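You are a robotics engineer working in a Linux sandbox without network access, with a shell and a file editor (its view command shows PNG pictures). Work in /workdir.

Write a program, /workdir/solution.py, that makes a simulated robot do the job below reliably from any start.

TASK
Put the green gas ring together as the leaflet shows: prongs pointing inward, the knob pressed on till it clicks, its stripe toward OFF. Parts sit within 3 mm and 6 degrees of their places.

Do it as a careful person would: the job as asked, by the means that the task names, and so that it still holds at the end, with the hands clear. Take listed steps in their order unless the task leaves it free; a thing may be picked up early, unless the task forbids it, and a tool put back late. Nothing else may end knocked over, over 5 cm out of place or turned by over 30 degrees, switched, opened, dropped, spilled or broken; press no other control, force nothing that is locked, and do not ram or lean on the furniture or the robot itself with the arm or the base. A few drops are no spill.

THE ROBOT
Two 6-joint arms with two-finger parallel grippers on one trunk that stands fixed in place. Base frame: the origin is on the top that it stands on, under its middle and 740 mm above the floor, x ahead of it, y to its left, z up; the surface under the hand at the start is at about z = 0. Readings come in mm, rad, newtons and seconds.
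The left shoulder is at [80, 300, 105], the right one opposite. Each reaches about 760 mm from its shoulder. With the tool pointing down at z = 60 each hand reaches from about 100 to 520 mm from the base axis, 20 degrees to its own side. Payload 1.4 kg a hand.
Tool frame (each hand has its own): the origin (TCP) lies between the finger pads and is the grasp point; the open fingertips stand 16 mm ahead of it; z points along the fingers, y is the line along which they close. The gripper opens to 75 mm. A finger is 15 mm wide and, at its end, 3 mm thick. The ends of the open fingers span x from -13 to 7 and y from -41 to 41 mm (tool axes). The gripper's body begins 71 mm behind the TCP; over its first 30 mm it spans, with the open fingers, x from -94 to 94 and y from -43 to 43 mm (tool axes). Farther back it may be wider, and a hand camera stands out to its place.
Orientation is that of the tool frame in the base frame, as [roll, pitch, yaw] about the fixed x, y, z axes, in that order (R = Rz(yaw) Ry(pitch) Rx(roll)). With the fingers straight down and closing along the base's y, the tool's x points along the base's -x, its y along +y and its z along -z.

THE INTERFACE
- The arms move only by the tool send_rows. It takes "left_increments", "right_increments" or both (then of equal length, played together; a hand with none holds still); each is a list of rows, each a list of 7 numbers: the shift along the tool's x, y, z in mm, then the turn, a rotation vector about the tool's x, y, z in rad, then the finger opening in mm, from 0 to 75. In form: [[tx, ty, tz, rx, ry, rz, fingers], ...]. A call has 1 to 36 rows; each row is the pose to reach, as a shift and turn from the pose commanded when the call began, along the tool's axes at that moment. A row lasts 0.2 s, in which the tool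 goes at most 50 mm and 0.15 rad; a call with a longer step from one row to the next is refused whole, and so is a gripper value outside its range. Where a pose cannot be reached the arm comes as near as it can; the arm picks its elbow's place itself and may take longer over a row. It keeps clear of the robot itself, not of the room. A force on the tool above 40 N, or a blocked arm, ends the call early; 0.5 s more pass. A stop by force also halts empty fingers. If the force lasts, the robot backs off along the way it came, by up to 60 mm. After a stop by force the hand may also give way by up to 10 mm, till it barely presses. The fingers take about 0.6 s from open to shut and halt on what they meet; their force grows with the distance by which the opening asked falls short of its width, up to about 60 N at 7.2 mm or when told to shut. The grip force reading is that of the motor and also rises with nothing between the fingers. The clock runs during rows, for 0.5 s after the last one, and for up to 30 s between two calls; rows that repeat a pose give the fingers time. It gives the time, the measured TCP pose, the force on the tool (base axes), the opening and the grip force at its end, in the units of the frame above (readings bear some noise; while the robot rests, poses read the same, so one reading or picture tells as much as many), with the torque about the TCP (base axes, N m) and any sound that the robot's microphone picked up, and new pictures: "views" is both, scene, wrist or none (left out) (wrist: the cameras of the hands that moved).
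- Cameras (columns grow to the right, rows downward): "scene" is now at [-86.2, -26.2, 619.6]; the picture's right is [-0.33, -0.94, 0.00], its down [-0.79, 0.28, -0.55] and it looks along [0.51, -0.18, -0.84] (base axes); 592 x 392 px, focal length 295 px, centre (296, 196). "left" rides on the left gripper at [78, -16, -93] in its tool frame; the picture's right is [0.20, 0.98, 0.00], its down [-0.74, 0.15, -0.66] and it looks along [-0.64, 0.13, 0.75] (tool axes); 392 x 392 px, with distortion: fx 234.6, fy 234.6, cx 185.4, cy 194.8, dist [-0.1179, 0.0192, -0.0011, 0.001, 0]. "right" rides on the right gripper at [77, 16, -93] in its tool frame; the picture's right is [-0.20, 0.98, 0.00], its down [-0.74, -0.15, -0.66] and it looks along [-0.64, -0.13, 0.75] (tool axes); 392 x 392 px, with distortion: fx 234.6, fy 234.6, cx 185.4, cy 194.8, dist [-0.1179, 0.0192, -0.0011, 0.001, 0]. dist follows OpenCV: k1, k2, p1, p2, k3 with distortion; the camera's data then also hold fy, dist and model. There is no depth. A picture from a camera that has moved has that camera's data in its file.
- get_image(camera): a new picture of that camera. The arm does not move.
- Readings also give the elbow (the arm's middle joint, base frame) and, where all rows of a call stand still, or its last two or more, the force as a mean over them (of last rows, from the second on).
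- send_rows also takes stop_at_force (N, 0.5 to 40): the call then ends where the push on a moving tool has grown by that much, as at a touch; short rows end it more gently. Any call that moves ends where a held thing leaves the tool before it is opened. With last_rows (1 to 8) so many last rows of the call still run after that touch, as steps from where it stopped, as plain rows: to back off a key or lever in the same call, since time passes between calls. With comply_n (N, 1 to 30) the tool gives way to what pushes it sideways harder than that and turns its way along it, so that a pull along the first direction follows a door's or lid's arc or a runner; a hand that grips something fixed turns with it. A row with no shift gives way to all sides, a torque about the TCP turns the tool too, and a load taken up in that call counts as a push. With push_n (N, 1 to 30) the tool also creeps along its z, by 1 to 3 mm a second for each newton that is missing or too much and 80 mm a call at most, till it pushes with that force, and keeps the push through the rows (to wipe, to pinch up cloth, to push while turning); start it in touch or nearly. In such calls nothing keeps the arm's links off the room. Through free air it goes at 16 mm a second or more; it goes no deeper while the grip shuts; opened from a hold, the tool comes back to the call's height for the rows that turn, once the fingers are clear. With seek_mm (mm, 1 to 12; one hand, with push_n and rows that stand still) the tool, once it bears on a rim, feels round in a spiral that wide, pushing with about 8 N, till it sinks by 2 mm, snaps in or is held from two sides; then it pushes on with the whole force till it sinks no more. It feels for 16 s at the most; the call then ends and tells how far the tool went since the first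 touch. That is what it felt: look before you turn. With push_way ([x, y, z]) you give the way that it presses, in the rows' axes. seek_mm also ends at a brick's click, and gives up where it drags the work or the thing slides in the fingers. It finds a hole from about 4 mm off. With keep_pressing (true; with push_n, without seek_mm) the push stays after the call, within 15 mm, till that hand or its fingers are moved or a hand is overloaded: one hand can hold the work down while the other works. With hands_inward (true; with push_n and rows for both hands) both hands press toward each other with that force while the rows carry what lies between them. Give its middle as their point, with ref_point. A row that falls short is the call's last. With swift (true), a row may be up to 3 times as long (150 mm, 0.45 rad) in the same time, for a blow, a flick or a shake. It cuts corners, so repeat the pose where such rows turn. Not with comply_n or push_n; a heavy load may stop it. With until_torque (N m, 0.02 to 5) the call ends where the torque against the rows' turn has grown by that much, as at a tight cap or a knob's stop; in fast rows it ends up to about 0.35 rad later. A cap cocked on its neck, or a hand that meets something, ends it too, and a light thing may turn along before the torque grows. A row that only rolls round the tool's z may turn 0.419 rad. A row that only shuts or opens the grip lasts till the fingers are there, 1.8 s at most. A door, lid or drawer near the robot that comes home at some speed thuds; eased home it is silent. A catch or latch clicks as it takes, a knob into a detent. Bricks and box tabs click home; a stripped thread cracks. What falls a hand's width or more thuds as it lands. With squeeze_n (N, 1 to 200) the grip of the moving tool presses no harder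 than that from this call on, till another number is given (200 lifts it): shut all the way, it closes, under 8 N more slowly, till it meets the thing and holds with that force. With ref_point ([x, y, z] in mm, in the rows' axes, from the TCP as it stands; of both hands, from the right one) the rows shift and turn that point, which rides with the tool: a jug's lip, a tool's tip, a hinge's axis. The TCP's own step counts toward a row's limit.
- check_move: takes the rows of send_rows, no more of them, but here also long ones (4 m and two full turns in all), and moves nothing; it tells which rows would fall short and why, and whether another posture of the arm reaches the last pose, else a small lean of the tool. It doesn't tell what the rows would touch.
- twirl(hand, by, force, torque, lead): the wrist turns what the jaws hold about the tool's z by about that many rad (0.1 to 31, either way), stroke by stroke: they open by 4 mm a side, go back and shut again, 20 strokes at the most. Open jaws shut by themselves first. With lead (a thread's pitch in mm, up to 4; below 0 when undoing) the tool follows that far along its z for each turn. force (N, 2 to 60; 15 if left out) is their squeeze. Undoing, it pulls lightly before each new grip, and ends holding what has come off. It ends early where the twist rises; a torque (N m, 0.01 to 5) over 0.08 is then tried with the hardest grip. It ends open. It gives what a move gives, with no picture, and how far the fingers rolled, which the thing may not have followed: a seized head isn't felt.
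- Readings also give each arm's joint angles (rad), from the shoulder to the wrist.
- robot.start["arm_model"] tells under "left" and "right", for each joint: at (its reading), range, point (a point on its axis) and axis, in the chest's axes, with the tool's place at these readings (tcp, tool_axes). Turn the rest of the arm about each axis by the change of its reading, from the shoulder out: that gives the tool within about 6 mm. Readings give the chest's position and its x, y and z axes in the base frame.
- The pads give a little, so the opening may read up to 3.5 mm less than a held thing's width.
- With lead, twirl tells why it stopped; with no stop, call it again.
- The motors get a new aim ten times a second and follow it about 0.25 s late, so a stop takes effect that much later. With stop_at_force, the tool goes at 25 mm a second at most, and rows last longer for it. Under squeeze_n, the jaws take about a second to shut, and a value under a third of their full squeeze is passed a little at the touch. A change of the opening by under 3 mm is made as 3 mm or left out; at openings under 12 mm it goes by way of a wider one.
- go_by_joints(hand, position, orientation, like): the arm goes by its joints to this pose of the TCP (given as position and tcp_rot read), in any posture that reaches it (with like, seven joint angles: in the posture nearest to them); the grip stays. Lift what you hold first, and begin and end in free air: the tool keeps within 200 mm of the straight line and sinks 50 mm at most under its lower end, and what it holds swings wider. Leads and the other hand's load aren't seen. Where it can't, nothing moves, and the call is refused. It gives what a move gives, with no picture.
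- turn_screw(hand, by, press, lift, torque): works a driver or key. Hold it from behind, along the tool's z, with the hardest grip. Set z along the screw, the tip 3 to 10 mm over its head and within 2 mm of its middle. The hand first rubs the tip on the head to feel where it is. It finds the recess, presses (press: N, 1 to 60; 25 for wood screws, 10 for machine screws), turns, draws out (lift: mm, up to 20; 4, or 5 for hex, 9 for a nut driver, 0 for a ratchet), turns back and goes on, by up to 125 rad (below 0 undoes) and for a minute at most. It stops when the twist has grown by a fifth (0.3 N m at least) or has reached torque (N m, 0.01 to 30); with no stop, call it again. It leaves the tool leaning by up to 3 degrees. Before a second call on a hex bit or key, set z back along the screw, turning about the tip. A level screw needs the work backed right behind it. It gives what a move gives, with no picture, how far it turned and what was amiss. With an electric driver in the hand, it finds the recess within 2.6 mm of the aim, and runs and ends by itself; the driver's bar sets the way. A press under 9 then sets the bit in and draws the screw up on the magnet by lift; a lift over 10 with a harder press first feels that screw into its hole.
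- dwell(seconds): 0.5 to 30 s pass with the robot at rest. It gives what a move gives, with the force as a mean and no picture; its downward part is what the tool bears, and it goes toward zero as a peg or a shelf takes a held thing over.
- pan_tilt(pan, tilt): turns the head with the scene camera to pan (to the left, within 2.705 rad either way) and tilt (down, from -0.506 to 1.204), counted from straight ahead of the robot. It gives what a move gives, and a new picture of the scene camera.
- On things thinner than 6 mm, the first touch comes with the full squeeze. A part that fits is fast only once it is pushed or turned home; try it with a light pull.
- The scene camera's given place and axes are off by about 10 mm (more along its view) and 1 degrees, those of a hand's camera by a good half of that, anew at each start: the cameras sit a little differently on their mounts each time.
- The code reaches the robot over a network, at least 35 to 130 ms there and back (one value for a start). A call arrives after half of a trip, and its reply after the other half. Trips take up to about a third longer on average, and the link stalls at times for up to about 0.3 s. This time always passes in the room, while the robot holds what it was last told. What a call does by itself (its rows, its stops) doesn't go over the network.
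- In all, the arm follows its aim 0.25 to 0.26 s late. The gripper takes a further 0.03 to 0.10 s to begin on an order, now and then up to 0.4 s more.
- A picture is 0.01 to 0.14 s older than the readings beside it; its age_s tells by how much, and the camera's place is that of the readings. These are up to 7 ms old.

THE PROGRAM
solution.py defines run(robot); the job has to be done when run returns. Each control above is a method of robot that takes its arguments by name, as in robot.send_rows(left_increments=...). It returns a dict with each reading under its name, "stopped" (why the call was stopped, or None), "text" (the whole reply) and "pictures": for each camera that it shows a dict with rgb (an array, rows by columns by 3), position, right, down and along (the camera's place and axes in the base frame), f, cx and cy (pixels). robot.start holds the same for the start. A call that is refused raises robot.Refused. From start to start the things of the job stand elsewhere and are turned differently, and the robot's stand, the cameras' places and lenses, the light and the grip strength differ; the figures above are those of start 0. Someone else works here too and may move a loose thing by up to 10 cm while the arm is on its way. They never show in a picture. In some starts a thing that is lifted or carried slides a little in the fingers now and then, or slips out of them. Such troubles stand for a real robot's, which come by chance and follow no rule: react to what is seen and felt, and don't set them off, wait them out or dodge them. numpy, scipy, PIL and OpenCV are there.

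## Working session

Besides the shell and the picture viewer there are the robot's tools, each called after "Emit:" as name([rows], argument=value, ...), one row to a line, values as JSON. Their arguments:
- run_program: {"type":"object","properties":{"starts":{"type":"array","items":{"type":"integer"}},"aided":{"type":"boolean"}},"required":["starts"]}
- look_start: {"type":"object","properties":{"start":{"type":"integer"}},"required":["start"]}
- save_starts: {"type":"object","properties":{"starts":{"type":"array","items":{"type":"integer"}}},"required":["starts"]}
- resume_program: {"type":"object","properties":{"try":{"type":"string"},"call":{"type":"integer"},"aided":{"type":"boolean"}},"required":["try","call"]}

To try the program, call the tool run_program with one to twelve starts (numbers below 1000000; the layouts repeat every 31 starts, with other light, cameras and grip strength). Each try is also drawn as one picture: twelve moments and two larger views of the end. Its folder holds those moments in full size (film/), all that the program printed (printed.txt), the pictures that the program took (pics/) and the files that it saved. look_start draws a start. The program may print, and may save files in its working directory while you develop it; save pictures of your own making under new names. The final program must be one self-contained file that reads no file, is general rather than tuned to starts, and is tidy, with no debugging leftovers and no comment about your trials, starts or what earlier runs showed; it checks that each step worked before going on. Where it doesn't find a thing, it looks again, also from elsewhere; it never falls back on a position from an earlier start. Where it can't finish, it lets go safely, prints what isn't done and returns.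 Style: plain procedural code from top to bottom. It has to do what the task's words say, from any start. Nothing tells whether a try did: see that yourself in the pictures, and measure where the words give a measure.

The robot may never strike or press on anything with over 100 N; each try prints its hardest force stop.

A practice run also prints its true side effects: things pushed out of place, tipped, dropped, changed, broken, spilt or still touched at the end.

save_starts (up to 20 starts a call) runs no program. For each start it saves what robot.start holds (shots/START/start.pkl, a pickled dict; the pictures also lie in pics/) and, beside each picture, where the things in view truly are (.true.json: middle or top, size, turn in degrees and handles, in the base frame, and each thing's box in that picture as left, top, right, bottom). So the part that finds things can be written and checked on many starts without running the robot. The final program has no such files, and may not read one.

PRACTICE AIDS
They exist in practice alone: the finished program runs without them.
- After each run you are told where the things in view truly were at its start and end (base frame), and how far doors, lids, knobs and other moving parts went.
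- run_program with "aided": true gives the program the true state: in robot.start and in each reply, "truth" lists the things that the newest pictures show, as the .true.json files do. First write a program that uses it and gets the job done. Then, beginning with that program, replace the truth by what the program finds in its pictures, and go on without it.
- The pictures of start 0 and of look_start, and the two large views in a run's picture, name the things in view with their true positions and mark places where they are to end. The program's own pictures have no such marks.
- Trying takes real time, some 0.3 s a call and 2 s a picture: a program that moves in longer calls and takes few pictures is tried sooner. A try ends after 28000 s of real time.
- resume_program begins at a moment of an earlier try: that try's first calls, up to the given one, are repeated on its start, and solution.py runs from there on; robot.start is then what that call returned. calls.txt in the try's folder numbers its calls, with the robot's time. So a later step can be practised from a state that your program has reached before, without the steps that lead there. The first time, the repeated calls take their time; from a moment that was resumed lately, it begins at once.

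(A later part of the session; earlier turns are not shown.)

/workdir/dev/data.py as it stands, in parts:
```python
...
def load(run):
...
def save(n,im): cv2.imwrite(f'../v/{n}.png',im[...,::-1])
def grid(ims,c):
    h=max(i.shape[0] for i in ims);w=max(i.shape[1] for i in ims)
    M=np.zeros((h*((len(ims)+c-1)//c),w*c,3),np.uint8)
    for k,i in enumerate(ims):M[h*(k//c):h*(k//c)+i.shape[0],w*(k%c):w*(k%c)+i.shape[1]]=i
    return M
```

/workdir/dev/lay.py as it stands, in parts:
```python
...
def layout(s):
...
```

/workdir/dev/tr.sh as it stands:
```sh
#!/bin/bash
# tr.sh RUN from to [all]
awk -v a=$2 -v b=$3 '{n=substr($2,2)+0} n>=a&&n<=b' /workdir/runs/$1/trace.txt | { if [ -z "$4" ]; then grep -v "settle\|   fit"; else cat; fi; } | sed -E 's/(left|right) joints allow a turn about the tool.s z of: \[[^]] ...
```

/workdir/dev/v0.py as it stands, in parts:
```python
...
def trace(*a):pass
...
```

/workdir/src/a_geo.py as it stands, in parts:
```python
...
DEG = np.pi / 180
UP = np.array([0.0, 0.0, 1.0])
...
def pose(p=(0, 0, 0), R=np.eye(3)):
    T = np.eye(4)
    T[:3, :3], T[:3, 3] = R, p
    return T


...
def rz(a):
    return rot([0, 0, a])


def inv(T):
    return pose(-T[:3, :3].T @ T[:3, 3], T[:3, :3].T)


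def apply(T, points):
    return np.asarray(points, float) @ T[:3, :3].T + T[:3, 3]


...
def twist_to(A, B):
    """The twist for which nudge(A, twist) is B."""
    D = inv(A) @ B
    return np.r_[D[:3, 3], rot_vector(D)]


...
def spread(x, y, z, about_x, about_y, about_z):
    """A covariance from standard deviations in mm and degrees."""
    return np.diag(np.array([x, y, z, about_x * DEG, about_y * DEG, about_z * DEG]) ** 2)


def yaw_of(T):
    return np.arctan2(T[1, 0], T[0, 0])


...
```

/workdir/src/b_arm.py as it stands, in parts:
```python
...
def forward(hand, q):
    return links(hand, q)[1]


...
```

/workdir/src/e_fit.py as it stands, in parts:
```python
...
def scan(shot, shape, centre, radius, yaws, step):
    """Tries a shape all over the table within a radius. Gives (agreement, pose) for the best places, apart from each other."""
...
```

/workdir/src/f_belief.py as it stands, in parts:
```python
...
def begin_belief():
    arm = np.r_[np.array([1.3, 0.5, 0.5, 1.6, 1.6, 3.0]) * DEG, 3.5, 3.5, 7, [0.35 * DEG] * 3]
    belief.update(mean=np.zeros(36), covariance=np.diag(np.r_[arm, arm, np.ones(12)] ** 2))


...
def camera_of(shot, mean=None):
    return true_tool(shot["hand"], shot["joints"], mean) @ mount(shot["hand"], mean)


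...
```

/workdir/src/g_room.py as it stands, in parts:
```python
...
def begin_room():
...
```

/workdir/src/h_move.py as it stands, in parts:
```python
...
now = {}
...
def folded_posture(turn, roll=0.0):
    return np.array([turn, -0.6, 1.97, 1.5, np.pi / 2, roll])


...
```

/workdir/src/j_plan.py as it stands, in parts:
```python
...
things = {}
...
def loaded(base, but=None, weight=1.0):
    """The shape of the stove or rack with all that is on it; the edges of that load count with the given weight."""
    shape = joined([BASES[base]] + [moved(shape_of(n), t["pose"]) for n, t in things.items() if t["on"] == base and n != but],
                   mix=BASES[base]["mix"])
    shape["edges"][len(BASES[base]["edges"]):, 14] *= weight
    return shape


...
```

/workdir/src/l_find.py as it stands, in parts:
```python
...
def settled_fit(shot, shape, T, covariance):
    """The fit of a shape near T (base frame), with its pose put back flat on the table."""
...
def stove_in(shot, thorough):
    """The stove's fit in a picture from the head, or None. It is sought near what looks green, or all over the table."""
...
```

```bash
cd /workdir/dev; export OMP_NUM_THREADS=1 OPENBLAS_NUM_THREADS=1; cat > z2.py <<'E'
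from v0 import *
import sys,os
# prong plane in the tool frame as tracked, per grip
for d in sorted(glob.glob('/workdir/runs/028*')):
    L=pickle.load(open(d+'/log.pkl','rb'))['shots'];out='';prev=-5
    for i,x in enumerate(L):
        h=x.get('held')
        if h and h['name'].startswith('prong'):
            f=[f for f in x['fits'] if len(f['shape']['edges'])==351]
            if i!=prev+1:out+='\n   #%d %s'%(i,x['shot']['hand'][0]);n=0
            prev=i;n+=1
            if f and f[0]['fit'] and n<6:
                m=x['tool'];M=inv(m)@f[0]['C'];P=M@f[0]['fit']['pose'];s=np.sign(P[1,1])
                # normal of prong in tool frame: tilt about tool x, about tool z; offset at pad
                pad=apply(inv(P),10*UP)[1]*s
                out+=' (%.1f %.1f y%.1f s%.0f)'%(np.degrees(P[2,1]*s),np.degrees(P[0,1]*s),pad,100*f[0]['fit']['share'])
    print(d[-9:],out)
E
python3 z2.py
```

```text
_start100 
_start103 
   #66 l (-0.1 0.4 y0.2 s62) (-0.1 0.3 y-0.1 s36) (-0.1 0.4 y0.2 s59) (-0.1 0.4 y0.1 s48)
   #75 r (0.8 -0.8 y-0.2 s62) (2.1 -2.4 y0.4 s31) (0.8 -0.6 y-0.1 s25) (0.8 -0.3 y-0.3 s32)
   #84 l (-2.6 1.6 y1.3 s62) (-3.1 0.9 y1.5 s65) (-3.1 0.9 y1.5 s35) (-3.4 1.2 y1.8 s33)
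   #93 r (0.7 -0.3 y-0.2 s60) (0.8 0.2 y-0.1 s23) (0.7 -0.0 y-0.1 s30) (0.8 -0.2 y-0.3 s24)
   #102 l (-2.5 2.1 y1.0 s48) (-2.7 2.4 y0.8 s61) (-2.7 2.4 y0.7 s53) (-2.7 2.4 y0.7 s42) (-2.7 2.4 y0.8 s44)
_start105 
   #70 r (0.1 -0.3 y-0.1 s47) (0.0 -0.4 y0.1 s54) (0.1 -0.5 y-0.1 s68) (0.1 -0.5 y-0.1 s41)
   #79 r (0.1 -0.2 y0.2 s65) (0.1 -0.2 y0.0 s76) (0.1 -0.0 y0.1 s77) (0.1 0.0 y0.1 s72)
   #88 r (0.1 -0.5 y-0.1 s55) (0.1 -0.7 y-0.0 s61) (0.1 -0.7 y-0.0 s72) (0.2 -0.7 y-0.0 s50)
   #98 r (0.2 0.1 y-0.2 s69) (0.3 0.1 y-0.2 s49) (0.3 0.1 y-0.2 s53) (0.3 0.1 y-0.2 s61)
   #108 r (0.2 0.0 y-0.2 s70) (0.1 0.2 y-0.1 s55) (0.2 0.2 y-0.2 s56) (0.2 0.2 y-0.1 s58)
_start114 
   #65 r (0.3 -0.4 y-0.2 s73) (0.5 -0.1 y-0.1 s53) (0.4 -0.2 y-0.1 s43) (0.4 -0.2 y-0.2 s49)
   #75 l (-0.1 0.2 y0.2 s64) (-0.3 0.2 y0.2 s66) (-0.3 0.2 y0.1 s40) (-0.2 0.2 y0.2 s33)
   #84 r (0.2 -0.3 y-0.1 s73) (0.3 0.1 y-0.1 s53) (0.2 0.0 y-0.1 s47) (0.2 -0.0 y-0.1 s47)
   #93 l (-0.2 0.4 y-0.4 s69) (-0.2 0.5 y-0.4 s78) (-0.1 0.3 y-0.4 s72) (-0.0 0.1 y-0.4 s64) (0.0 0.1 y-0.4 s68)
   #104 l (-0.4 -0.0 y0.1 s88) (-0.3 0.0 y-0.1 s71) (-0.3 -0.0 y-0.1 s59) (-0.2 -0.0 y-0.1 s58)
   #113 r (0.3 -0.5 y0.0 s76) (0.6 -0.4 y0.0 s50) (0.5 -0.3 y-0.1 s46) (0.5 -0.3 y-0.1 s49)
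_start115 
   #72 r (-0.1 0.2 y0.1 s50) (0.0 -0.0 y0.2 s59) (0.0 -0.1 y-0.0 s74) (0.0 -0.1 y-0.1 s52)
   #81 r (0.4 -0.3 y0.1 s79) (0.4 -1.0 y0.2 s60) (0.4 -1.0 y0.2 s71) (0.6 -1.0 y0.2 s82)
   #89 r (-0.5 0.1 y-0.3 s45) (-0.6 0.2 y0.0 s48) (-0.5 0.2 y0.1 s37) (-0.6 0.3 y0.2 s29)
   #98 r (-0.2 0.1 y-0.3 s44) (-0.0 0.5 y0.3 s49) (0.0 0.4 y0.1 s65) (0.1 0.3 y-0.1 s30)
   #107 r (0.4 -0.4 y-0.1 s66) (1.2 -1.8 y0.5 s60) (1.1 -1.8 y0.4 s50) (1.2 -2.0 y0.3 s60)
_start117 
   #66 l (-0.1 0.2 y0.2 s59) (-0.2 0.1 y-0.0 s36) (-0.2 0.2 y-0.0 s45) (-0.2 0.2 y0.0 s56)
   #75 l (-0.5 0.3 y0.1 s64) (-0.7 0.2 y0.1 s41) (-0.7 0.2 y0.1 s38) (-0.7 0.2 y0.1 s45)
   #83 l (0.0 0.0 y-0.1 s53) (-0.0 0.1 y-0.1 s62) (-0.1 0.1 y-0.1 s63) (-0.1 0.1 y-0.1 s60)
   #93 l (0.3 -0.1 y-0.2 s51) (0.1 0.3 y-0.4 s59) (0.1 0.3 y-0.2 s61) (0.1 0.2 y-0.2 s54)
_start118 
_start119 
   #67 r (0.3 -0.0 y-0.1 s60) (0.3 0.2 y0.1 s30) (0.2 -0.1 y-0.2 s28) (0.2 -0.1 y-0.1 s28) (0.3 0.1 y-0.1 s43)
   #79 r (0.1 -0.2 y0.1 s59) (0.1 -0.2 y0.1 s64) (0.1 -0.1 y0.1 s59) (0.1 -0.1 y0.1 s60)
   #89 r (0.7 -0.2 y-0.1 s64) (0.8 0.2 y-0.1 s34) (0.7 -0.2 y-0.1 s41) (0.6 -0.2 y-0.1 s32)
   #98 r (-0.0 -0.3 y0.1 s50) (0.1 -0.2 y0.0 s59) (0.0 -0.2 y0.0 s53) (0.0 -0.2 y0.1 s55)
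   #106 r (0.4 -0.6 y-0.1 s60) (0.4 -1.1 y1.6 s14) (0.3 -0.6 y0.0 s21) (0.4 -0.4 y-0.1 s26)
   #116 r (0.3 -0.1 y-0.1 s67) (0.3 0.0 y0.1 s38) (0.2 0.2 y0.0 s36) (0.2 0.1 y0.0 s36)
_start122 
   #69 r (0.0 -0.1 y-0.2 s64) (0.1 0.1 y-0.2 s56) (0.1 0.0 y-0.2 s63) (0.1 -0.1 y-0.2 s74)
   #78 r (0.0 -0.2 y-0.1 s61) (0.1 -0.1 y-0.2 s70) (0.0 -0.1 y-0.1 s67) (0.0 -0.0 y-0.2 s70)
   #86 r (0.3 -0.2 y-0.2 s64) (0.5 -0.1 y-0.2 s53) (0.4 -0.1 y-0.2 s67) (0.4 -0.1 y-0.2 s72)
   #94 r (-0.1 0.1 y-0.2 s62) (0.0 0.0 y-0.3 s71) (-0.0 0.0 y-0.2 s70) (0.0 0.0 y-0.2 s68)
   #102 r (0.2 -0.2 y-0.1 s69) (0.3 -0.2 y-0.2 s49) (0.3 -0.2 y-0.2 s63) (0.2 -0.2 y-0.2 s69)
   #111 r (0.4 -0.3 y-0.2 s68) (0.6 -0.2 y-0.3 s56) (0.5 -0.2 y-0.4 s50) (0.5 -0.2 y-0.4 s54)
8_start93 
   #74 r (0.2 -0.6 y0.0 s58) (0.1 -0.4 y0.5 s31) (0.1 -0.5 y0.1 s43) (0.2 -0.5 y0.1 s44)
   #83 r (-0.2 0.3 y0.0 s63) (-0.1 0.0 y0.1 s75) (-0.0 0.1 y0.1 s68) (-0.0 0.0 y0.1 s64)
   #91 r (0.2 -0.5 y-0.3 s52) (0.3 -0.7 y-0.4 s46) (0.2 -0.6 y-0.4 s43) (0.2 -0.6 y-0.4 s26)
   #99 r (0.1 -0.6 y-0.1 s57) (0.4 -0.3 y0.2 s30) (0.0 -0.6 y0.1 s38) (0.0 -0.6 y0.0 s40)
   #108 r (0.4 -0.8 y-0.1 s62) (0.4 -0.6 y-0.0 s45) (0.3 -0.6 y-0.1 s46) (0.3 -0.6 y-0.1 s51)
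8_start94 
   #96 l (-0.2 0.4 y-0.1 s47) (-0.1 0.5 y-0.2 s33) (-0.2 0.5 y-0.0 s62) (-0.1 0.4 y0.1 s62)
   #107 l (0.3 0.0 y-0.3 s66) (0.1 0.3 y-0.2 s73) (0.1 0.3 y-0.3 s71) (0.0 0.3 y-0.3 s71)
   #115 l (-0.1 0.5 y-0.1 s50) (0.0 0.5 y-0.5 s28) (-0.1 0.5 y-0.1 s41) (-0.2 0.6 y-0.0 s57)
   #124 l (-0.1 0.4 y0.0 s52) (-0.1 0.3 y0.1 s40) (-0.2 0.3 y0.3 s41) (-0.2 0.3 y0.3 s45)
   #133 l (-0.3 0.5 y0.0 s58) (-0.5 0.3 y0.0 s52) (-0.4 0.3 y0.0 s51) (-0.4 0.2 y0.1 s55) (-0.4 0.3 y0.1 s59)
8_start97 
   #71 r (0.2 -0.0 y-0.1 s66) (0.9 -0.1 y-0.1 s54) (0.7 -0.3 y-0.2 s54) (0.6 -0.2 y-0.2 s47)
   #82 l (-0.0 -0.1 y0.2 s57) (-0.7 -1.3 y0.5 s53) (-0.7 -1.3 y0.6 s68) (-0.6 -1.2 y0.6 s57)
   #90 r (1.5 -1.2 y-1.2 s67) (1.7 -1.5 y-0.4 s35) (1.2 -1.2 y-0.5 s46) (1.4 -1.5 y-0.3 s44) (1.5 -1.8 y-0.3 s39)
   #128 r (0.5 -0.5 y-0.1 s41) (1.3 -1.6 y0.4 s29) (0.8 -0.4 y-1.0 s23) (0.8 -0.4 y-0.6 s22) (0.9 -0.6 y-1.0 s15)
   #158 r (0.9 -0.6 y-0.1 s42) (1.7 -2.0 y0.5 s30) (1.1 -0.5 y-1.1 s22) (1.0 -0.7 y-0.2 s15) (1.0 -0.7 y-0.1 s18)
   #187 r (1.1 -1.1 y0.3 s47) (2.1 -2.2 y0.6 s46) (2.1 -2.1 y0.6 s15) (2.3 -2.1 y0.2 s16) (2.2 -2.1 y0.3 s17)
```

```bash
cd /workdir/dev; export OMP_NUM_THREADS=1 OPENBLAS_NUM_THREADS=1; cat > z3.py <<'E'
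from v0 import *
import sys,re
for d in sorted(glob.glob('/workdir/runs/%s*'%sys.argv[1])):
    L=pickle.load(open(d+'/log.pkl','rb'))['shots']
    for l in open(d+'/trace.txt'):
        m=re.match(r'(\d+) #(\d+) SETBACK lost sight of the (\w+)',l)
        if m:
            n={'stove':'gas ring','head':'head','cap':'cap'}.get(m[3],m[3]);seq=[]
            for i,x in enumerate(L[:int(m[2])+8]):
                for t in x.get('truth') or []:
                    if (n in t['name'] and (n!='ring' or 'gas' not in t['name'])):
                        c=(t['name'][-10:],tuple(np.round(t['centre']).astype(int).tolist()))
                        if c not in [s[1] for s in seq]:seq.append((i,c))
            print(d[-9:],m[0],seq[:5])
E
python3 z3.py 028; cd ..; dev/tr.sh 028_start105 40 48 all | cut -c1-230 | head -40
```

```text
_start114 910 #119 SETBACK lost sight of the knob [(0, (' ring knob', (112, -70, 14))), (125, (' ring knob', (110, -70, 31))), (126, (' ring knob', (205, 4, 129)))]
_start115 863 #113 SETBACK lost sight of the knob [(0, (' ring knob', (111, -102, 14))), (119, (' ring knob', (112, -102, 32))), (120, (' ring knob', (221, -13, 130)))]
_start118 24 #7 SETBACK lost sight of the stove [(0, (' ring body', (265, 369, 37))), (0, (' ring knob', (197, 147, 14)))]
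_start118 204 #29 SETBACK lost sight of the dish [(0, (' drip dish', (312, 598, 10))), (29, (' drip dish', (266, 574, 10))), (35, (' drip dish', (264, 572, 25))), (36, (' drip dish', (271, 371, 115)))]
8_start93 304 #46 SETBACK lost sight of the ring [(0, ('flame ring', (250, 65, 7))), (46, ('flame ring', (289, 8, 7))), (51, ('flame ring', (286, 5, 17))), (52, ('flame ring', (313, -185, 142))), (53, ('flame ring', (315, -189, 111)))]
8_start94 24 #7 SETBACK lost sight of the stove [(0, (' ring body', (327, 528, 37))), (0, (' ring knob', (231, 343, 14)))]
8_start94 396 #59 SETBACK lost sight of the head [(0, ('urner head', (77, 610, 16))), (64, ('urner head', (78, 609, 37))), (65, ('urner head', (335, 529, 134))), (66, ('urner head', (336, 528, 104)))]
8_start97 327 #45 SETBACK lost sight of the ring [(0, ('flame ring', (387, 352, 7))), (45, ('flame ring', (344, 266, 7))), (51, ('flame ring', (341, 266, 25))), (52, ('flame ring', (349, 16, 137)))]
254 #40    true [0.7 6.  9.2] [ 2.6  5.6 -3.1] 1 143.00 52.80
254 #40    fit 7872 0.39 0.39 591 [-0.12 -0.19  0.71 -0.15 -0.2   0.09]
254 #40    fit 7872 0.40 0.39 593 [ 0.09 -0.03  0.14 -0.05 -0.1  -0.  ]
254 #40    fit 2880 0.68 0.68 215 [-0.04 -0.11  0.05 -0.11  0.01  0.02]
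254 #40    fit 2880 0.69 0.69 214 [-0.13 -0.24  0.11 -0.28  0.07  0.04]
254 #40    held head 0.68 0.69
254 #40 align head [-0.4   0.49 15.46  0.04  0.34  0.16]
259 #40 sink head [-0.14 -0.7   6.69 -0.21 -0.07 -0.11]
262 #40 sink head [-0.36 -1.17  1.9  -0.17 -0.18 -0.11]
262 #41    true [0.7 6.2 8.5] [ 2.7  5.8 -2.5] 0 143.00 52.80
262 #41    fit 7872 0.40 0.37 537 [ 0.69 -0.35  1.28 -0.1  -0.76  0.09]
262 #41    fit 7872 0.41 0.40 536 [ 0.19  0.    0.09 -0.   -0.14  0.  ]
262 #41    fit 2880 0.74 0.74 223 [-0.02  0.02  0.16  0.14 -0.12  0.05]
262 #41    fit 2880 0.74 0.74 223 [-0.05  0.    0.19  0.14 -0.11  0.09]
262 #41    held head 0.74 0.74
262 #41 after head [-0.62 -1.03  1.47 -0.38  0.13 -0.07]
267 #42    fit 10752 0.55 0.50 955 [ 0.52 -0.12  2.07 -0.14 -0.99 -0.14]
267 #42    fit 2880 0.77 0.77 301 [-0.69 -0.86  1.03 -0.83  0.63  0.  ]
267 #42 placed head 0.77 301 [-0.69 -0.86  1.03 -0.83  0.63  0.  ]
286 #43    fit 1296 0.81 0.80 154 [-6.23 -1.13  4.19  0.01 -0.08 -0.01]
286 #43 LEG ring right 6.71 8 54 stove [0. 0.]
290 #43      settle [-0.18  0.58  0.95] [ 0.01  0.05 -0.18  0.11 -0.01 -0.11] 0.24
290 #44    fit 1296 0.79 0.78 175 [-0.55 -0.61  4.99  0.1  -0.18 -0.03]
293 #44 STOP None right hand out of reach, approached as far as the arm can: row 1 (row 1: the arm would meet the robot's body; short by 3.0 mm and 0.0 rad) | right joint
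295 #44 STOP None right hand out of reach, approached as far as the arm can: row 3 (row 3: the arm would meet the robot's body; short by 4.0 mm and 0.0 rad) | right joint
296 #45    fit 1296 0.78 0.77 178 [-0.02  0.15  5.03  0.15 -0.12 -0.01]
296 #45 grip ring [ 1.6  -2.12  7.39  0.45 -0.16 -0.18]
297 #45 STOP None right hand out of reach, approached as far as the arm can: row 2 (row 2: the arm would meet the robot's body; short by 7.0 mm and 0.035 rad) | right joi
298 #45      settle [-1.18 -1.87 -5.64] [ 0.09  0.25  0.14 -0.1   0.03 -0.07] 0.27
299 #45 STOP None right hand out of reach, approached as far as the arm can: row 1 (row 1: the arm would meet the robot's body; short by 6.0 mm and 0.017 rad) | right joi
300 #45      settle [-0.59 -1.78 -5.64] [ 0.14  0.46  0.43 -0.31  0.07 -0.08] 0.27
300 #45 STOP None right hand out of reach, approached as far as the arm can: row 1 (row 1: the arm would meet the robot's body; short by 9.0 mm and 0.017 rad) | right joi
301 #45      settle [-0.49 -1.88 -5.53] [ 0.19  0.67  0.72 -0.51  0.13 -0.08] 0.27
302 #45 STOP None right hand out of reach, approached as far as the arm can: row 1 (row 1: the arm would meet the robot's body; short by 6.0 mm and 0.017 rad) | right joi
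303 #45      settle [-0.49 -1.88 -5.63] [ 0.24  0.88  1.02 -0.71  0.2  -0.09] 0.27
303 #46    fit 1296 0.77 0.76 178 [-0.31  0.2   5.1   0.16 -0.1  -0.02]
303 #46 grip ring [ 1.22 -2.09  5.21  0.52 -0.19 -0.16]
304 #46 STOP None right hand out of reach, approached as far as the arm can: row 2 (row 2: the arm would meet the robot's body; short by 6.0 mm and 0.035 rad) | right joi
304 #46      settle [-0.92 -1.88 -5.37] [ 0.08  0.19  0.2  -0.17  0.02 -0.08] 0.27
305 #46 STOP None right hand out of reach, approached as far as the arm can: row 1 (row 1: the arm would meet the robot's body; short by 7.0 mm and 0.017 rad) | right joi
```

```bash
cd /workdir; dev/tr.sh 028_start114 118 123 all | cut -c1-150 | head -24; echo; dev/tr.sh 028_start115 112 116 all | cut -c1-150 | head -14; echo; dev/tr.sh 028_start94 0 8 all | cut -c1-150 | grep -v "  fit 7\|fit 1296" | tail -12;  echo; dev/tr.sh 028_start94 56 61 all | cut -c1-150 | head -24; echo; dev/tr.sh 028_start118 0 8 all | cut -c1-150 | tail -8
```

```text
899 #118    fit 15276 0.58 0.57 1010 [ 0.54  0.65  1.66 -0.08 -0.02  0.29]
899 #118    fit 351 0.69 0.69 152 [-0.25 -0.25  0.34  2.39  1.62 -0.  ]
899 #118 placed prong 3 0.69 152 [-0.25 -0.25  0.34  2.39  1.62 -0.  ]
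910 #119    fit 1506 0.60 0.60 145 [ 1.55 -3.01  3.97  0.08 -0.06 -0.88]
910 #119 SETBACK lost sight of the knob
913 #119 FIND knob
917 #120   spot knob knob 0.45
923 #121   spot knob knob 0.69
923 #121 FOUND knob [113. -70.] -63
943 #122    fit 1506 0.75 0.75 137 [ 3.25 -0.7   2.23 -0.03 -0.06 -0.11]
943 #122 LEG knob left 6.81 0 10.40 stove [-112.    0.]
948 #122      settle [-1.79  4.59 -2.4 ] [-0.1  -0.04 -0.26 -0.41 -0.09 -0.14] 0.24
952 #122      settle [-1.06  2.89 -0.85] [-0.08 -0.02 -0.12 -0.2  -0.14 -0.17] 0.24
956 #122      settle [-0.3   0.51  0.48] [-0.05 -0.01 -0.19 -0.06 -0.07 -0.07] 0.24
956 #123    fit 1506 0.75 0.75 167 [-0.07  0.67  2.5  -0.01 -0.01  0.3 ]

857 #112    fit 15276 0.56 0.55 918 [-0.34  0.24 -1.89  0.03  0.18 -0.25]
857 #112    fit 351 0.54 0.53 113 [ 0.04  0.62 -0.22  0.38 -0.15  0.18]
857 #112 placed prong 0 0.54 113 [ 0.04  0.62 -0.22  0.38 -0.15  0.18]
863 #113    fit 1506 0.47 0.47 175 [ 3.74  0.72  2.07 -0.02 -0.06  0.54]
863 #113    fit 1506 0.47 0.47 175 [-0.08 -0.01  0.2  -0.01 -0.    0.01]
863 #113 SETBACK lost sight of the knob
866 #113 FIND knob
870 #114   spot knob knob 0.90
870 #114 FOUND knob [ 110. -106.] -129
891 #115    fit 1506 0.76 0.76 144 [ 1.09  1.99  3.58  0.04 -0.06 -1.16]
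891 #115 LEG knob left 6.57 8 10.40 stove [-112.    0.]
895 #115      settle [-0.5   1.96 -5.73] [-0.03 -0.24 -0.25 -0.1   0.01 -0.02] 0.24
899 #115      settle [-0.67  0.67 -2.99] [ 0.02 -0.05 -0.21 -0.09  0.02 -0.04] 0.24
903 #115      settle [ 0.69  0.97 -1.22] [-0.04  0.04 -0.2  -0.03  0.04  0.04] 0.24

24 #7 SETBACK lost sight of the stove
24 #7 FIND stove

370 #56    true [ -0.9 -68.2  28.9] [ 8.6 -1.8 -2.8] 1 -177.00 3.60
370 #56    fit 4160 0.59 0.58 206 [ 0.22  1.14  0.62 -0.02 -0.13 -0.08]
370 #56    fit 3712 0.40 0.38 239 [-0.84  0.9  -0.01 -0.25 -0.45  0.83]
370 #56    fit 3712 0.40 0.40 242 [-0.87  1.13 -0.18 -0.22 -0.37  1.14]
370 #56    held dish 0.40 0.40
370 #56 after dish [-1.56  1.83  1.84 -0.1  -0.36  1.03]
374 #57    fit 7872 0.38 0.37 670 [ 0.26  0.97  1.02 -0.04 -0.17  0.1 ]
374 #57    fit 7872 0.38 0.38 672 [ 0.02 -0.1   0.01 -0.09 -0.02  0.01]
374 #57    fit 3712 0.48 0.47 344 [-1.53  1.37  1.66 -0.18 -1.34  0.  ]
374 #57 placed dish 0.48 344 [-1.53  1.37  1.66 -0.18 -1.34  0.  ]
380 #58    fit 2880 0.77 0.76 244 [-0.06  0.05  4.99  0.12  0.13  0.01]
380 #58 LEG head left 6.36 8 54 stove [0. 0.]
384 #58      settle [-1.87 -2.88 -1.5 ] [ 0.01 -0.17 -0.26 -0.11 -0.23  0.14] 0.52
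388 #58      settle [-0.48 -1.97 -1.25] [ 0.04 -0.17 -0.11 -0.07 -0.08  0.17] 0.52
392 #58      settle [-0.95 -1.17 -0.07] [-0.01 -0.16 -0.12  0.07 -0.02  0.12] 0.52
396 #58      settle [ 0.41 -0.07 -0.04] [ 0.03 -0.18 -0.08  0.03 -0.04  0.01] 0.52
396 #59    fit 2880 0.40 0.39 281 [-0.16  0.52  4.88  0.15  0.11  0.01]
396 #59    fit 2880 0.40 0.40 281 [ 0.04 -0.02  0.07  0.03  0.02  0.01]
396 #59 SETBACK lost sight of the head
399 #59 FIND head
403 #60   spot head head 0.61
403 #60 FOUND head [ 66. 616.] 0
410 #61    fit 2880 0.64 0.63 253 [ 0.24 -3.09  5.28  0.06  0.16  0.04]
410 #61 LEG head left 6.47 0 54 stove [0. 0.]

24 #7 SETBACK lost sight of the stove
24 #7 FIND stove
```

```bash
cd /workdir; grep -v "  fit" runs/028_start94/trace.txt | head -12 | cut -c1-150;  grep -v "  fit" runs/028_start118/trace.txt | head -12 | cut -c1-150; cd dev; cat > z4.py <<'E'
from v0 import *
import sys
ims=[]
for r in ('028_start94','028_start118'):
    L=pickle.load(open(f'/workdir/runs/{r}/log.pkl','rb'))['shots']
    for i,x in enumerate(L[:16]):
        s=x['shot']
        if 'hand' in s:continue
        begin_belief();begin_room();things.clear();now.clear();now.update({'last place':{}})
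        fs=[stove_in(s,t) for t in (False,True)]
        print(r,i,[f and (round(f['share'],2),int(f['amount']),f['place'][:2,3].round()) for f in fs])
        if i in (4,7,12,15):
            im=s['rgb'].copy();im[~s['free']]=im[~s['free']]//2+[60,0,0];ims.append(im)
save('a',grid(ims,4))
E
python3 z4.py
```

```text
8 #-1 FIND stove
24 #7 SETBACK lost sight of the stove
24 #7 FIND stove
76 #15   stove [65]
132 #21 FOUND stove st 322,532 le 483,502 ra 363,252 ca 230,215 kn 228,370 ri 83,744 di 316,882 he 61,593
138 #22   leaflet 0.76 [483.01 501.57] [488.95 515.78]
138 #22 FIND rack
141 #23   spot rack rack 0.59
141 #23 FOUND rack [363. 265.] 15
141 #23 FIND dish
151 #24   spot dish dish 0.32
158 #25   spot dish dish 0.41
8 #-1 FIND stove
24 #7 SETBACK lost sight of the stove
24 #7 FIND stove
77 #15   stove [72]
134 #21 FOUND stove st 283,367 le 456,362 ra 341,125 kn 188,164 ri -39,613 ca 10,116 he 43,464 di 295,603
138 #22   leaflet 0.84 [456.47 362.11] [464.48 352.9 ]
138 #22 FIND rack
143 #23   spot rack rack 0.69
143 #23 FOUND rack [359. 109.] -32
143 #23 FIND dish
153 #24   spot dish dish 0.58
153 #24 FOUND dish [318. 606.] 0
028_start94 2 [None, None]
028_start94 3 [None, None]
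028_start94 4 [None, None]
028_start94 5 [None, None]
028_start94 6 [None, None]
028_start94 7 [None, None]
028_start94 10 [None, None]
028_start94 11 [None, None]
028_start94 12 [None, None]
028_start94 13 [None, None]
028_start94 14 [None, None]
028_start94 15 [None, None]
028_start118 2 [None, None]
028_start118 3 [None, None]
028_start118 4 [None, None]
028_start118 5 [None, None]
028_start118 6 [None, None]
028_start118 7 [None, None]
028_start118 10 [None, None]
028_start118 11 [(np.float64(0.72), 66, array([258., 374.])), None]
028_start118 12 [None, None]
028_start118 13 [None, None]
028_start118 14 [None, None]
028_start118 15 [None, None]
```

View /workdir/v/a.png

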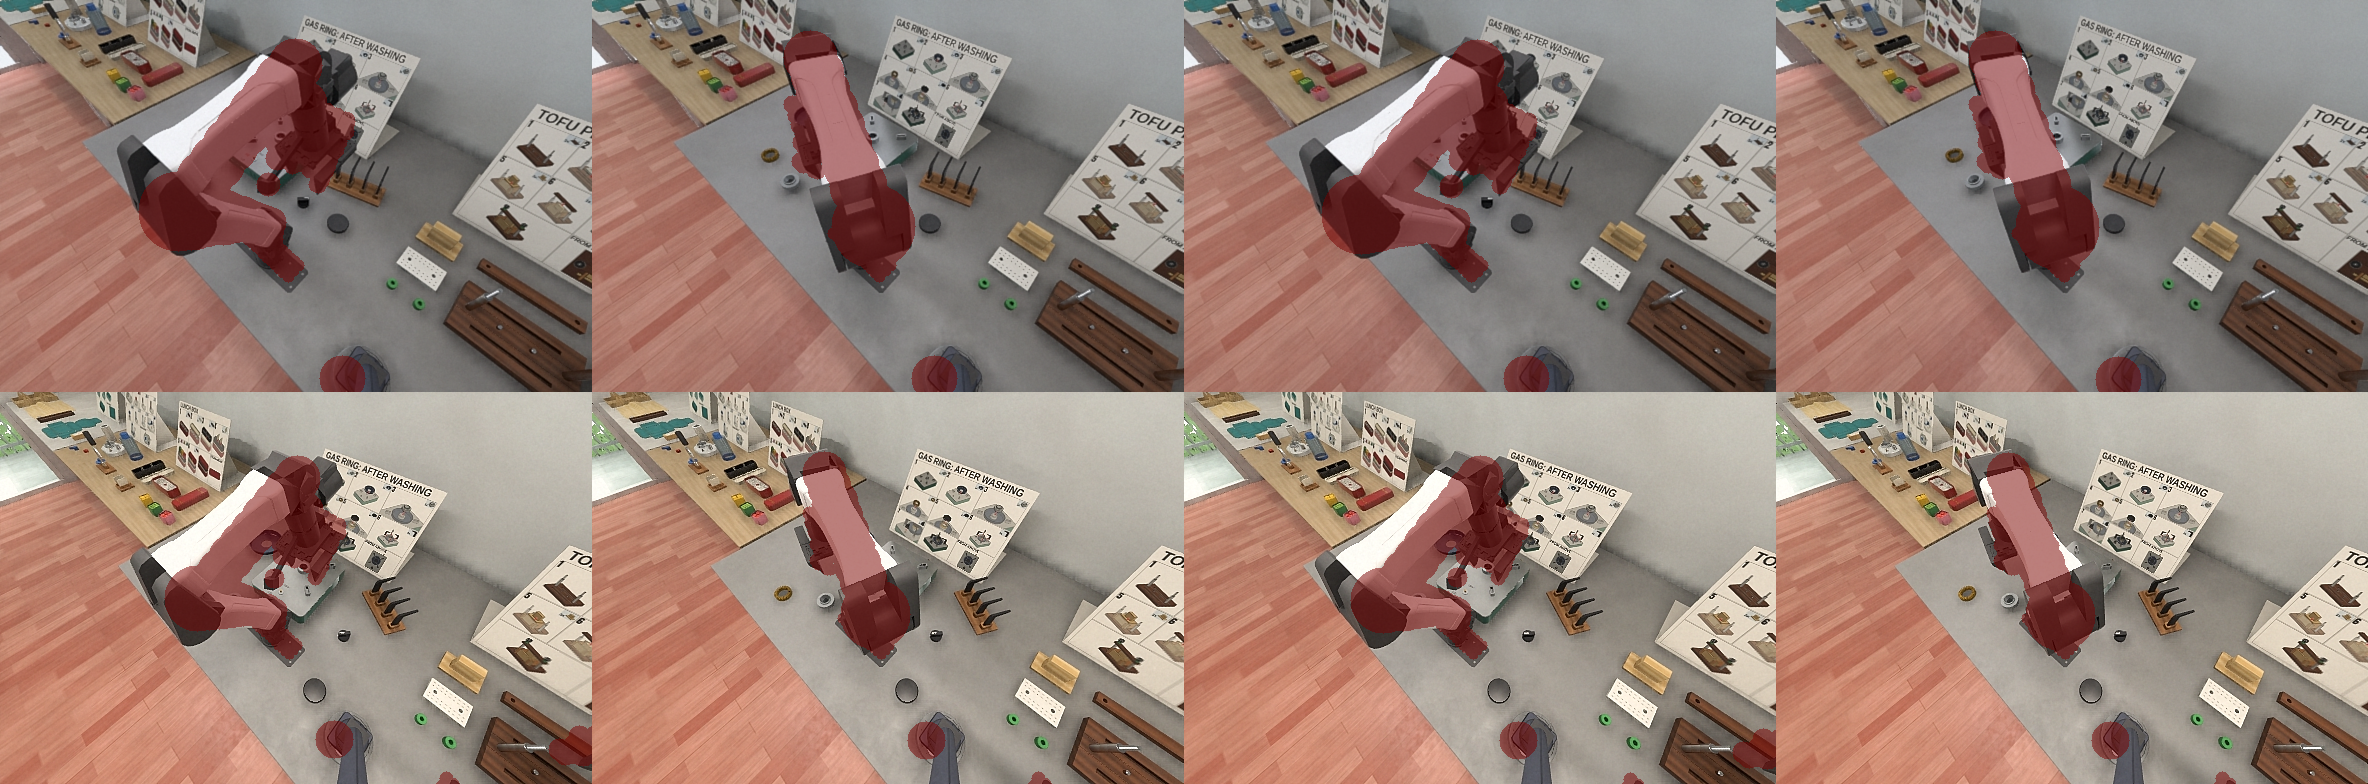

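```bash
cd /workdir/dev; export OMP_NUM_THREADS=1 OPENBLAS_NUM_THREADS=1; cat > z4.py <<'E'
from v0 import *
import sys
ims=[]
for r in ('028_start94','028_start118','028_start100','028_start117'):
    L=pickle.load(open(f'/workdir/runs/{r}/log.pkl','rb'))['shots']
    for i in (0,1):
        s=L[i]['shot']
        begin_belief();begin_room();things.clear();now.clear();now.update({'last place':{}})
        s['camera']=camera_of(s)
        fs=[stove_in(s,t) for t in (False,True)]
        print(r,i,s['camera'][:3,3].round(),[f and (round(f['share'],2),int(f['amount']),f['place'][:2,3].round()) for f in fs])
        im=s['rgb'].copy();im[~s['free']]=im[~s['free']]//2+[60,0,0];ims.append(im)
save('a',grid(ims,4))
print(forward('left',folded_posture(0))[:3])
from lay import layout
for s in range(31):
    L=layout(s);print(s,L['stove'][:2,3].round(),round(yaw_of(L['stove'])/DEG),end='; ')
E
python3 z4.py
```

```text
028_start94 0 [ 83. 316. 257.] [None, None]
028_start94 1 [  83. -311.  256.] [None, None]
028_start118 0 [ 83. 312. 257.] [None, None]
028_start118 1 [  83. -313.  256.] [None, None]
028_start100 0 [ 83. 313. 256.] [None, None]
028_start100 1 [  85. -315.  257.] [None, None]
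028_start117 0 [ 82. 313. 256.] [None, None]
028_start117 1 [  84. -316.  256.] [None, None]
[[ -0.96   0.     0.27 181.09]
 [  0.     1.     0.   300.  ]
 [ -0.27   0.    -0.96 187.36]]
0 [ 317. -188.] -6; 1 [335. 528.] 1; 2 [345. 103.] -7; 3 [339. 109.] -6; 4 [352.  19.] 0; 5 [282. 442.] -3; 6 [320. -95.] 0; 7 [274. -84.] -12; 8 [347. 148.] -4; 9 [319. 393.] -4; 10 [264. 111.] -2; 11 [352. 441.] 5; 12 [293.  -4.] -2; 13 [345. 112.] 6; 14 [318. 397.] -1; 15 [330. 421.] -7; 16 [308. 387.] 1; 17 [ 366. -132.] 48; 18 [268. 394.] 4; 19 [320. 405.] 0; 20 [284. 165.] 0; 21 [320.   5.] 0; 22 [337. -12.] -1; 23 [346. 108.] 6; 24 [272. 256.] -2; 25 [273. 370.] 4; 26 [ 361. -151.] 45; 27 [329.  50.] -3; 28 [309. 188.] 3; 29 [ 298. -187.] 13; 30 [270.  55.] 0; 
```

View /workdir/v/a.png

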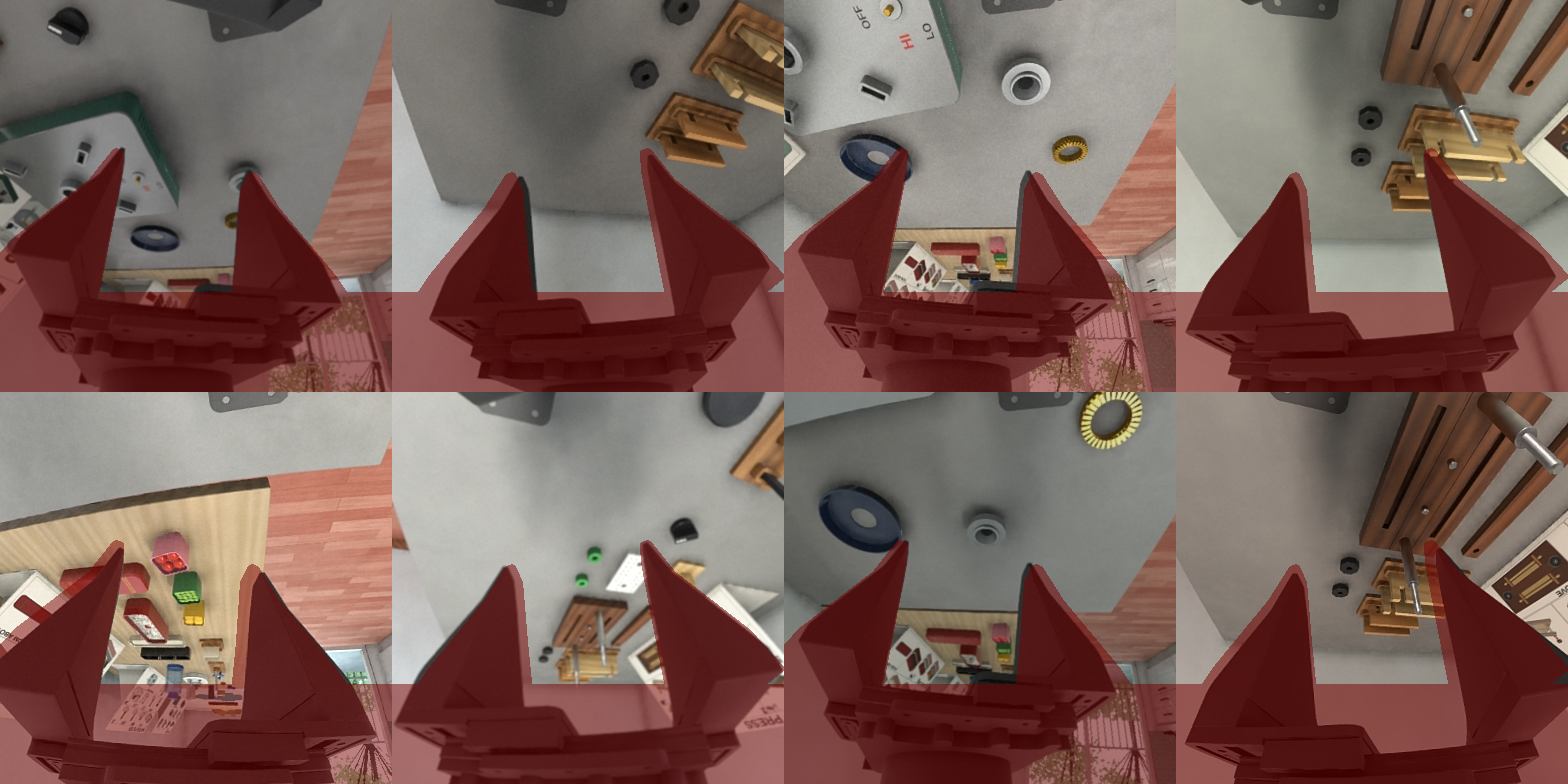

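```bash
cd /workdir/dev; export OMP_NUM_THREADS=1 OPENBLAS_NUM_THREADS=1; cat > z5.py <<'E'
from v0 import *
from lay import layout
import sys,re
for d in sorted(glob.glob('/workdir/runs/028*')+glob.glob('/workdir/runs/027*')):
    st=int(re.search(r'start(\d+)',d)[1]);T=layout(st%31)['stove']
    if T[1,3]<240:continue
    L=pickle.load(open(d+'/log.pkl','rb'))['shots']
    tr=[t for x in L if x.get('truth') for t in x['truth'] if 'body' in t['name']]
    if tr:T=pose(tr[0]['centre']*np.array([1,1,0]),rz((tr[0]['yaw']+90)*DEG))@pose([8,0,0])
    s=L[0]['shot']
    begin_belief();begin_room();things.clear();now.clear();now.update({'last place':{}})
    s['camera']=camera_of(s)
    f=settled_fit(s,loaded('stove'),T,spread(15,15,8,2,2,4))
    found = scan(s, loaded("stove"), T[:3,3], 230, np.arange(-75, 76, 5) * DEG, 6)
    print(d[-9:],T[:2,3].round(),f and (round(f['share'],2),int(f['amount']),twist_to(T,s['camera']@f['pose'])/[1,1,1,DEG,DEG,DEG]),[(round(float(a),2),twist_to(T,U)[[0,1,5]]/[1,1,DEG]) for a,U in found[:3]])
E
python3 z5.py
```

```text
7_start11 [352. 441.] (np.float64(0.76), 96, array([ -4.46, -17.65,   3.07,   0.65,   0.4 ,  -4.86])) [(0.24, array([-68.59,  42.14, -80.  ])), (0.21, array([-24.88, 128.66, -80.  ])), (0.2, array([-195.15,   41.17,  -30.  ]))]
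7_start14 [318. 397.] (np.float64(0.79), 108, array([ 5.69,  2.6 , -4.57, -0.93,  0.36, -0.81])) [(0.18, array([11.89,  6.21, 16.  ])), (0.17, array([-31.88, 107.46,  51.  ])), (0.17, array([ 87.79, 127.55,  11.  ]))]
7_start15 [330. 421.] (np.float64(0.68), 168, array([-0.43,  6.86, -7.94, -0.16,  1.13, -0.63])) [(0.19, array([-141.25,   67.29,   52.  ])), (0.18, array([-5.22, -6.69,  7.  ])), (0.17, array([-80.03, 159.44,  52.  ]))]
27_start5 [282. 442.] (np.float64(0.74), 209, array([-1.82, 14.97,  1.69,  2.48,  0.41, -1.02])) [(0.36, array([-0.63, 11.98, -2.  ])), (0.22, array([-180.36,  116.72,  -32.  ])), (0.18, array([-37.5 , 142.23,  18.  ]))]
27_start9 [319. 393.] (np.float64(0.83), 101, array([ -0.79, -22.11,  10.49,   0.54,  -0.58,  -4.52])) [(0.26, array([-152.98,   37.42,   44.  ])), (0.2, array([-57.22,  44.12,  69.  ])), (0.19, array([ 10.55, 193.21,  -1.  ]))]
_start117 [272. 256.] (np.float64(0.92), 12, array([ -4.23, -17.04,  -1.49,   0.14,   0.14,  -3.57])) [(0.16, array([-90.23, 176.96,  32.  ])), (0.14, array([-178.08,  113.85,   32.  ])), (0.12, array([ 2.65, 96.15, 47.  ]))]
_start118 [273. 370.] (np.float64(0.8), 133, array([  3.16, -18.24, -18.01,  -2.76,   1.5 ,  -2.83])) [(0.2, array([-199.74,   68.1 ,  -69.  ])), (0.2, array([-118.16,  116.53,  -19.  ])), (0.2, array([-30.89,  74.34, -49.  ]))]
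8_start94 [335. 528.] (np.float64(0.65), 160, array([-5.18, 27.95,  2.95,  2.19, -0.44,  0.69])) [(0.24, array([-5.48, 30.1 ,  4.  ])), (0.23, array([-26.44, 204.49,  64.  ])), (0.21, array([-111.16,  163.96,   64.  ]))]
```

```bash
cd /workdir/dev; export OMP_NUM_THREADS=1 OPENBLAS_NUM_THREADS=1; cat > z6.py <<'E'
from v0 import *
import os
for d in sorted(glob.glob('/workdir/runs/02[3-7]*')):
    if not os.path.exists(d+'/log.pkl'):continue
    L=pickle.load(open(d+'/log.pkl','rb'))['shots'];seen={}
    for i,x in enumerate(L):
        if x.get('held'):continue
        for t in x.get('truth') or []:
            if 'prong' in t['name'] and t.get('tilt',0)>20:seen.setdefault((tuple(np.round(t['centre']).astype(int).tolist()),t['tilt']),[]).append(i)
    if seen:print(d[-12:],len(L),{k:v[:12] for k,v in list(seen.items())[:4]})
E
python3 z6.py
```

```text
/024_start32 45 {((301, 208, 31), 90): [36, 37, 38, 39, 40, 41, 42, 43, 44]}
/024_start34 77 {((259, -146, 15), 49): [33, 34, 35, 36, 47, 48, 49, 50, 61, 62, 63, 64], ((275, -167, 15), 49): [47, 48, 49, 50, 61, 62, 63, 64, 65, 76], ((216, -255, 31), 90): [76]}
/024_start48 74 {((507, -236, 15), 49): [58, 73]}
/026_start34 170 {((296, 136, 63), 77): [160, 161, 162, 163, 164, 165, 166, 167, 168, 169]}
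s/027_start6 90 {((252, -389, 19), 70): [80, 81, 85, 88]}
```

```bash
cd /workdir/dev; export OMP_NUM_THREADS=1 OPENBLAS_NUM_THREADS=1; cat > z7.py <<'E'
from v0 import *
ims=[]
for r,ids in (('024_start32',(36,37)),('024_start34',(33,47,49,62,76)),('024_start48',(58,73)),('026_start34',(160,162,165,168)),('027_start6',(80,81))):
    L=pickle.load(open(f'/workdir/runs/{r}/log.pkl','rb'))['shots']
    for i in ids:
        im=L[i]['shot']['rgb'][:300].copy();cv2.putText(im,r[-2:]+' %d'%i,(5,20),0,.6,(255,255,0),2);ims.append(im)
save('a',grid(ims,5))
E
python3 z7.py
```

```text
(no output)
```

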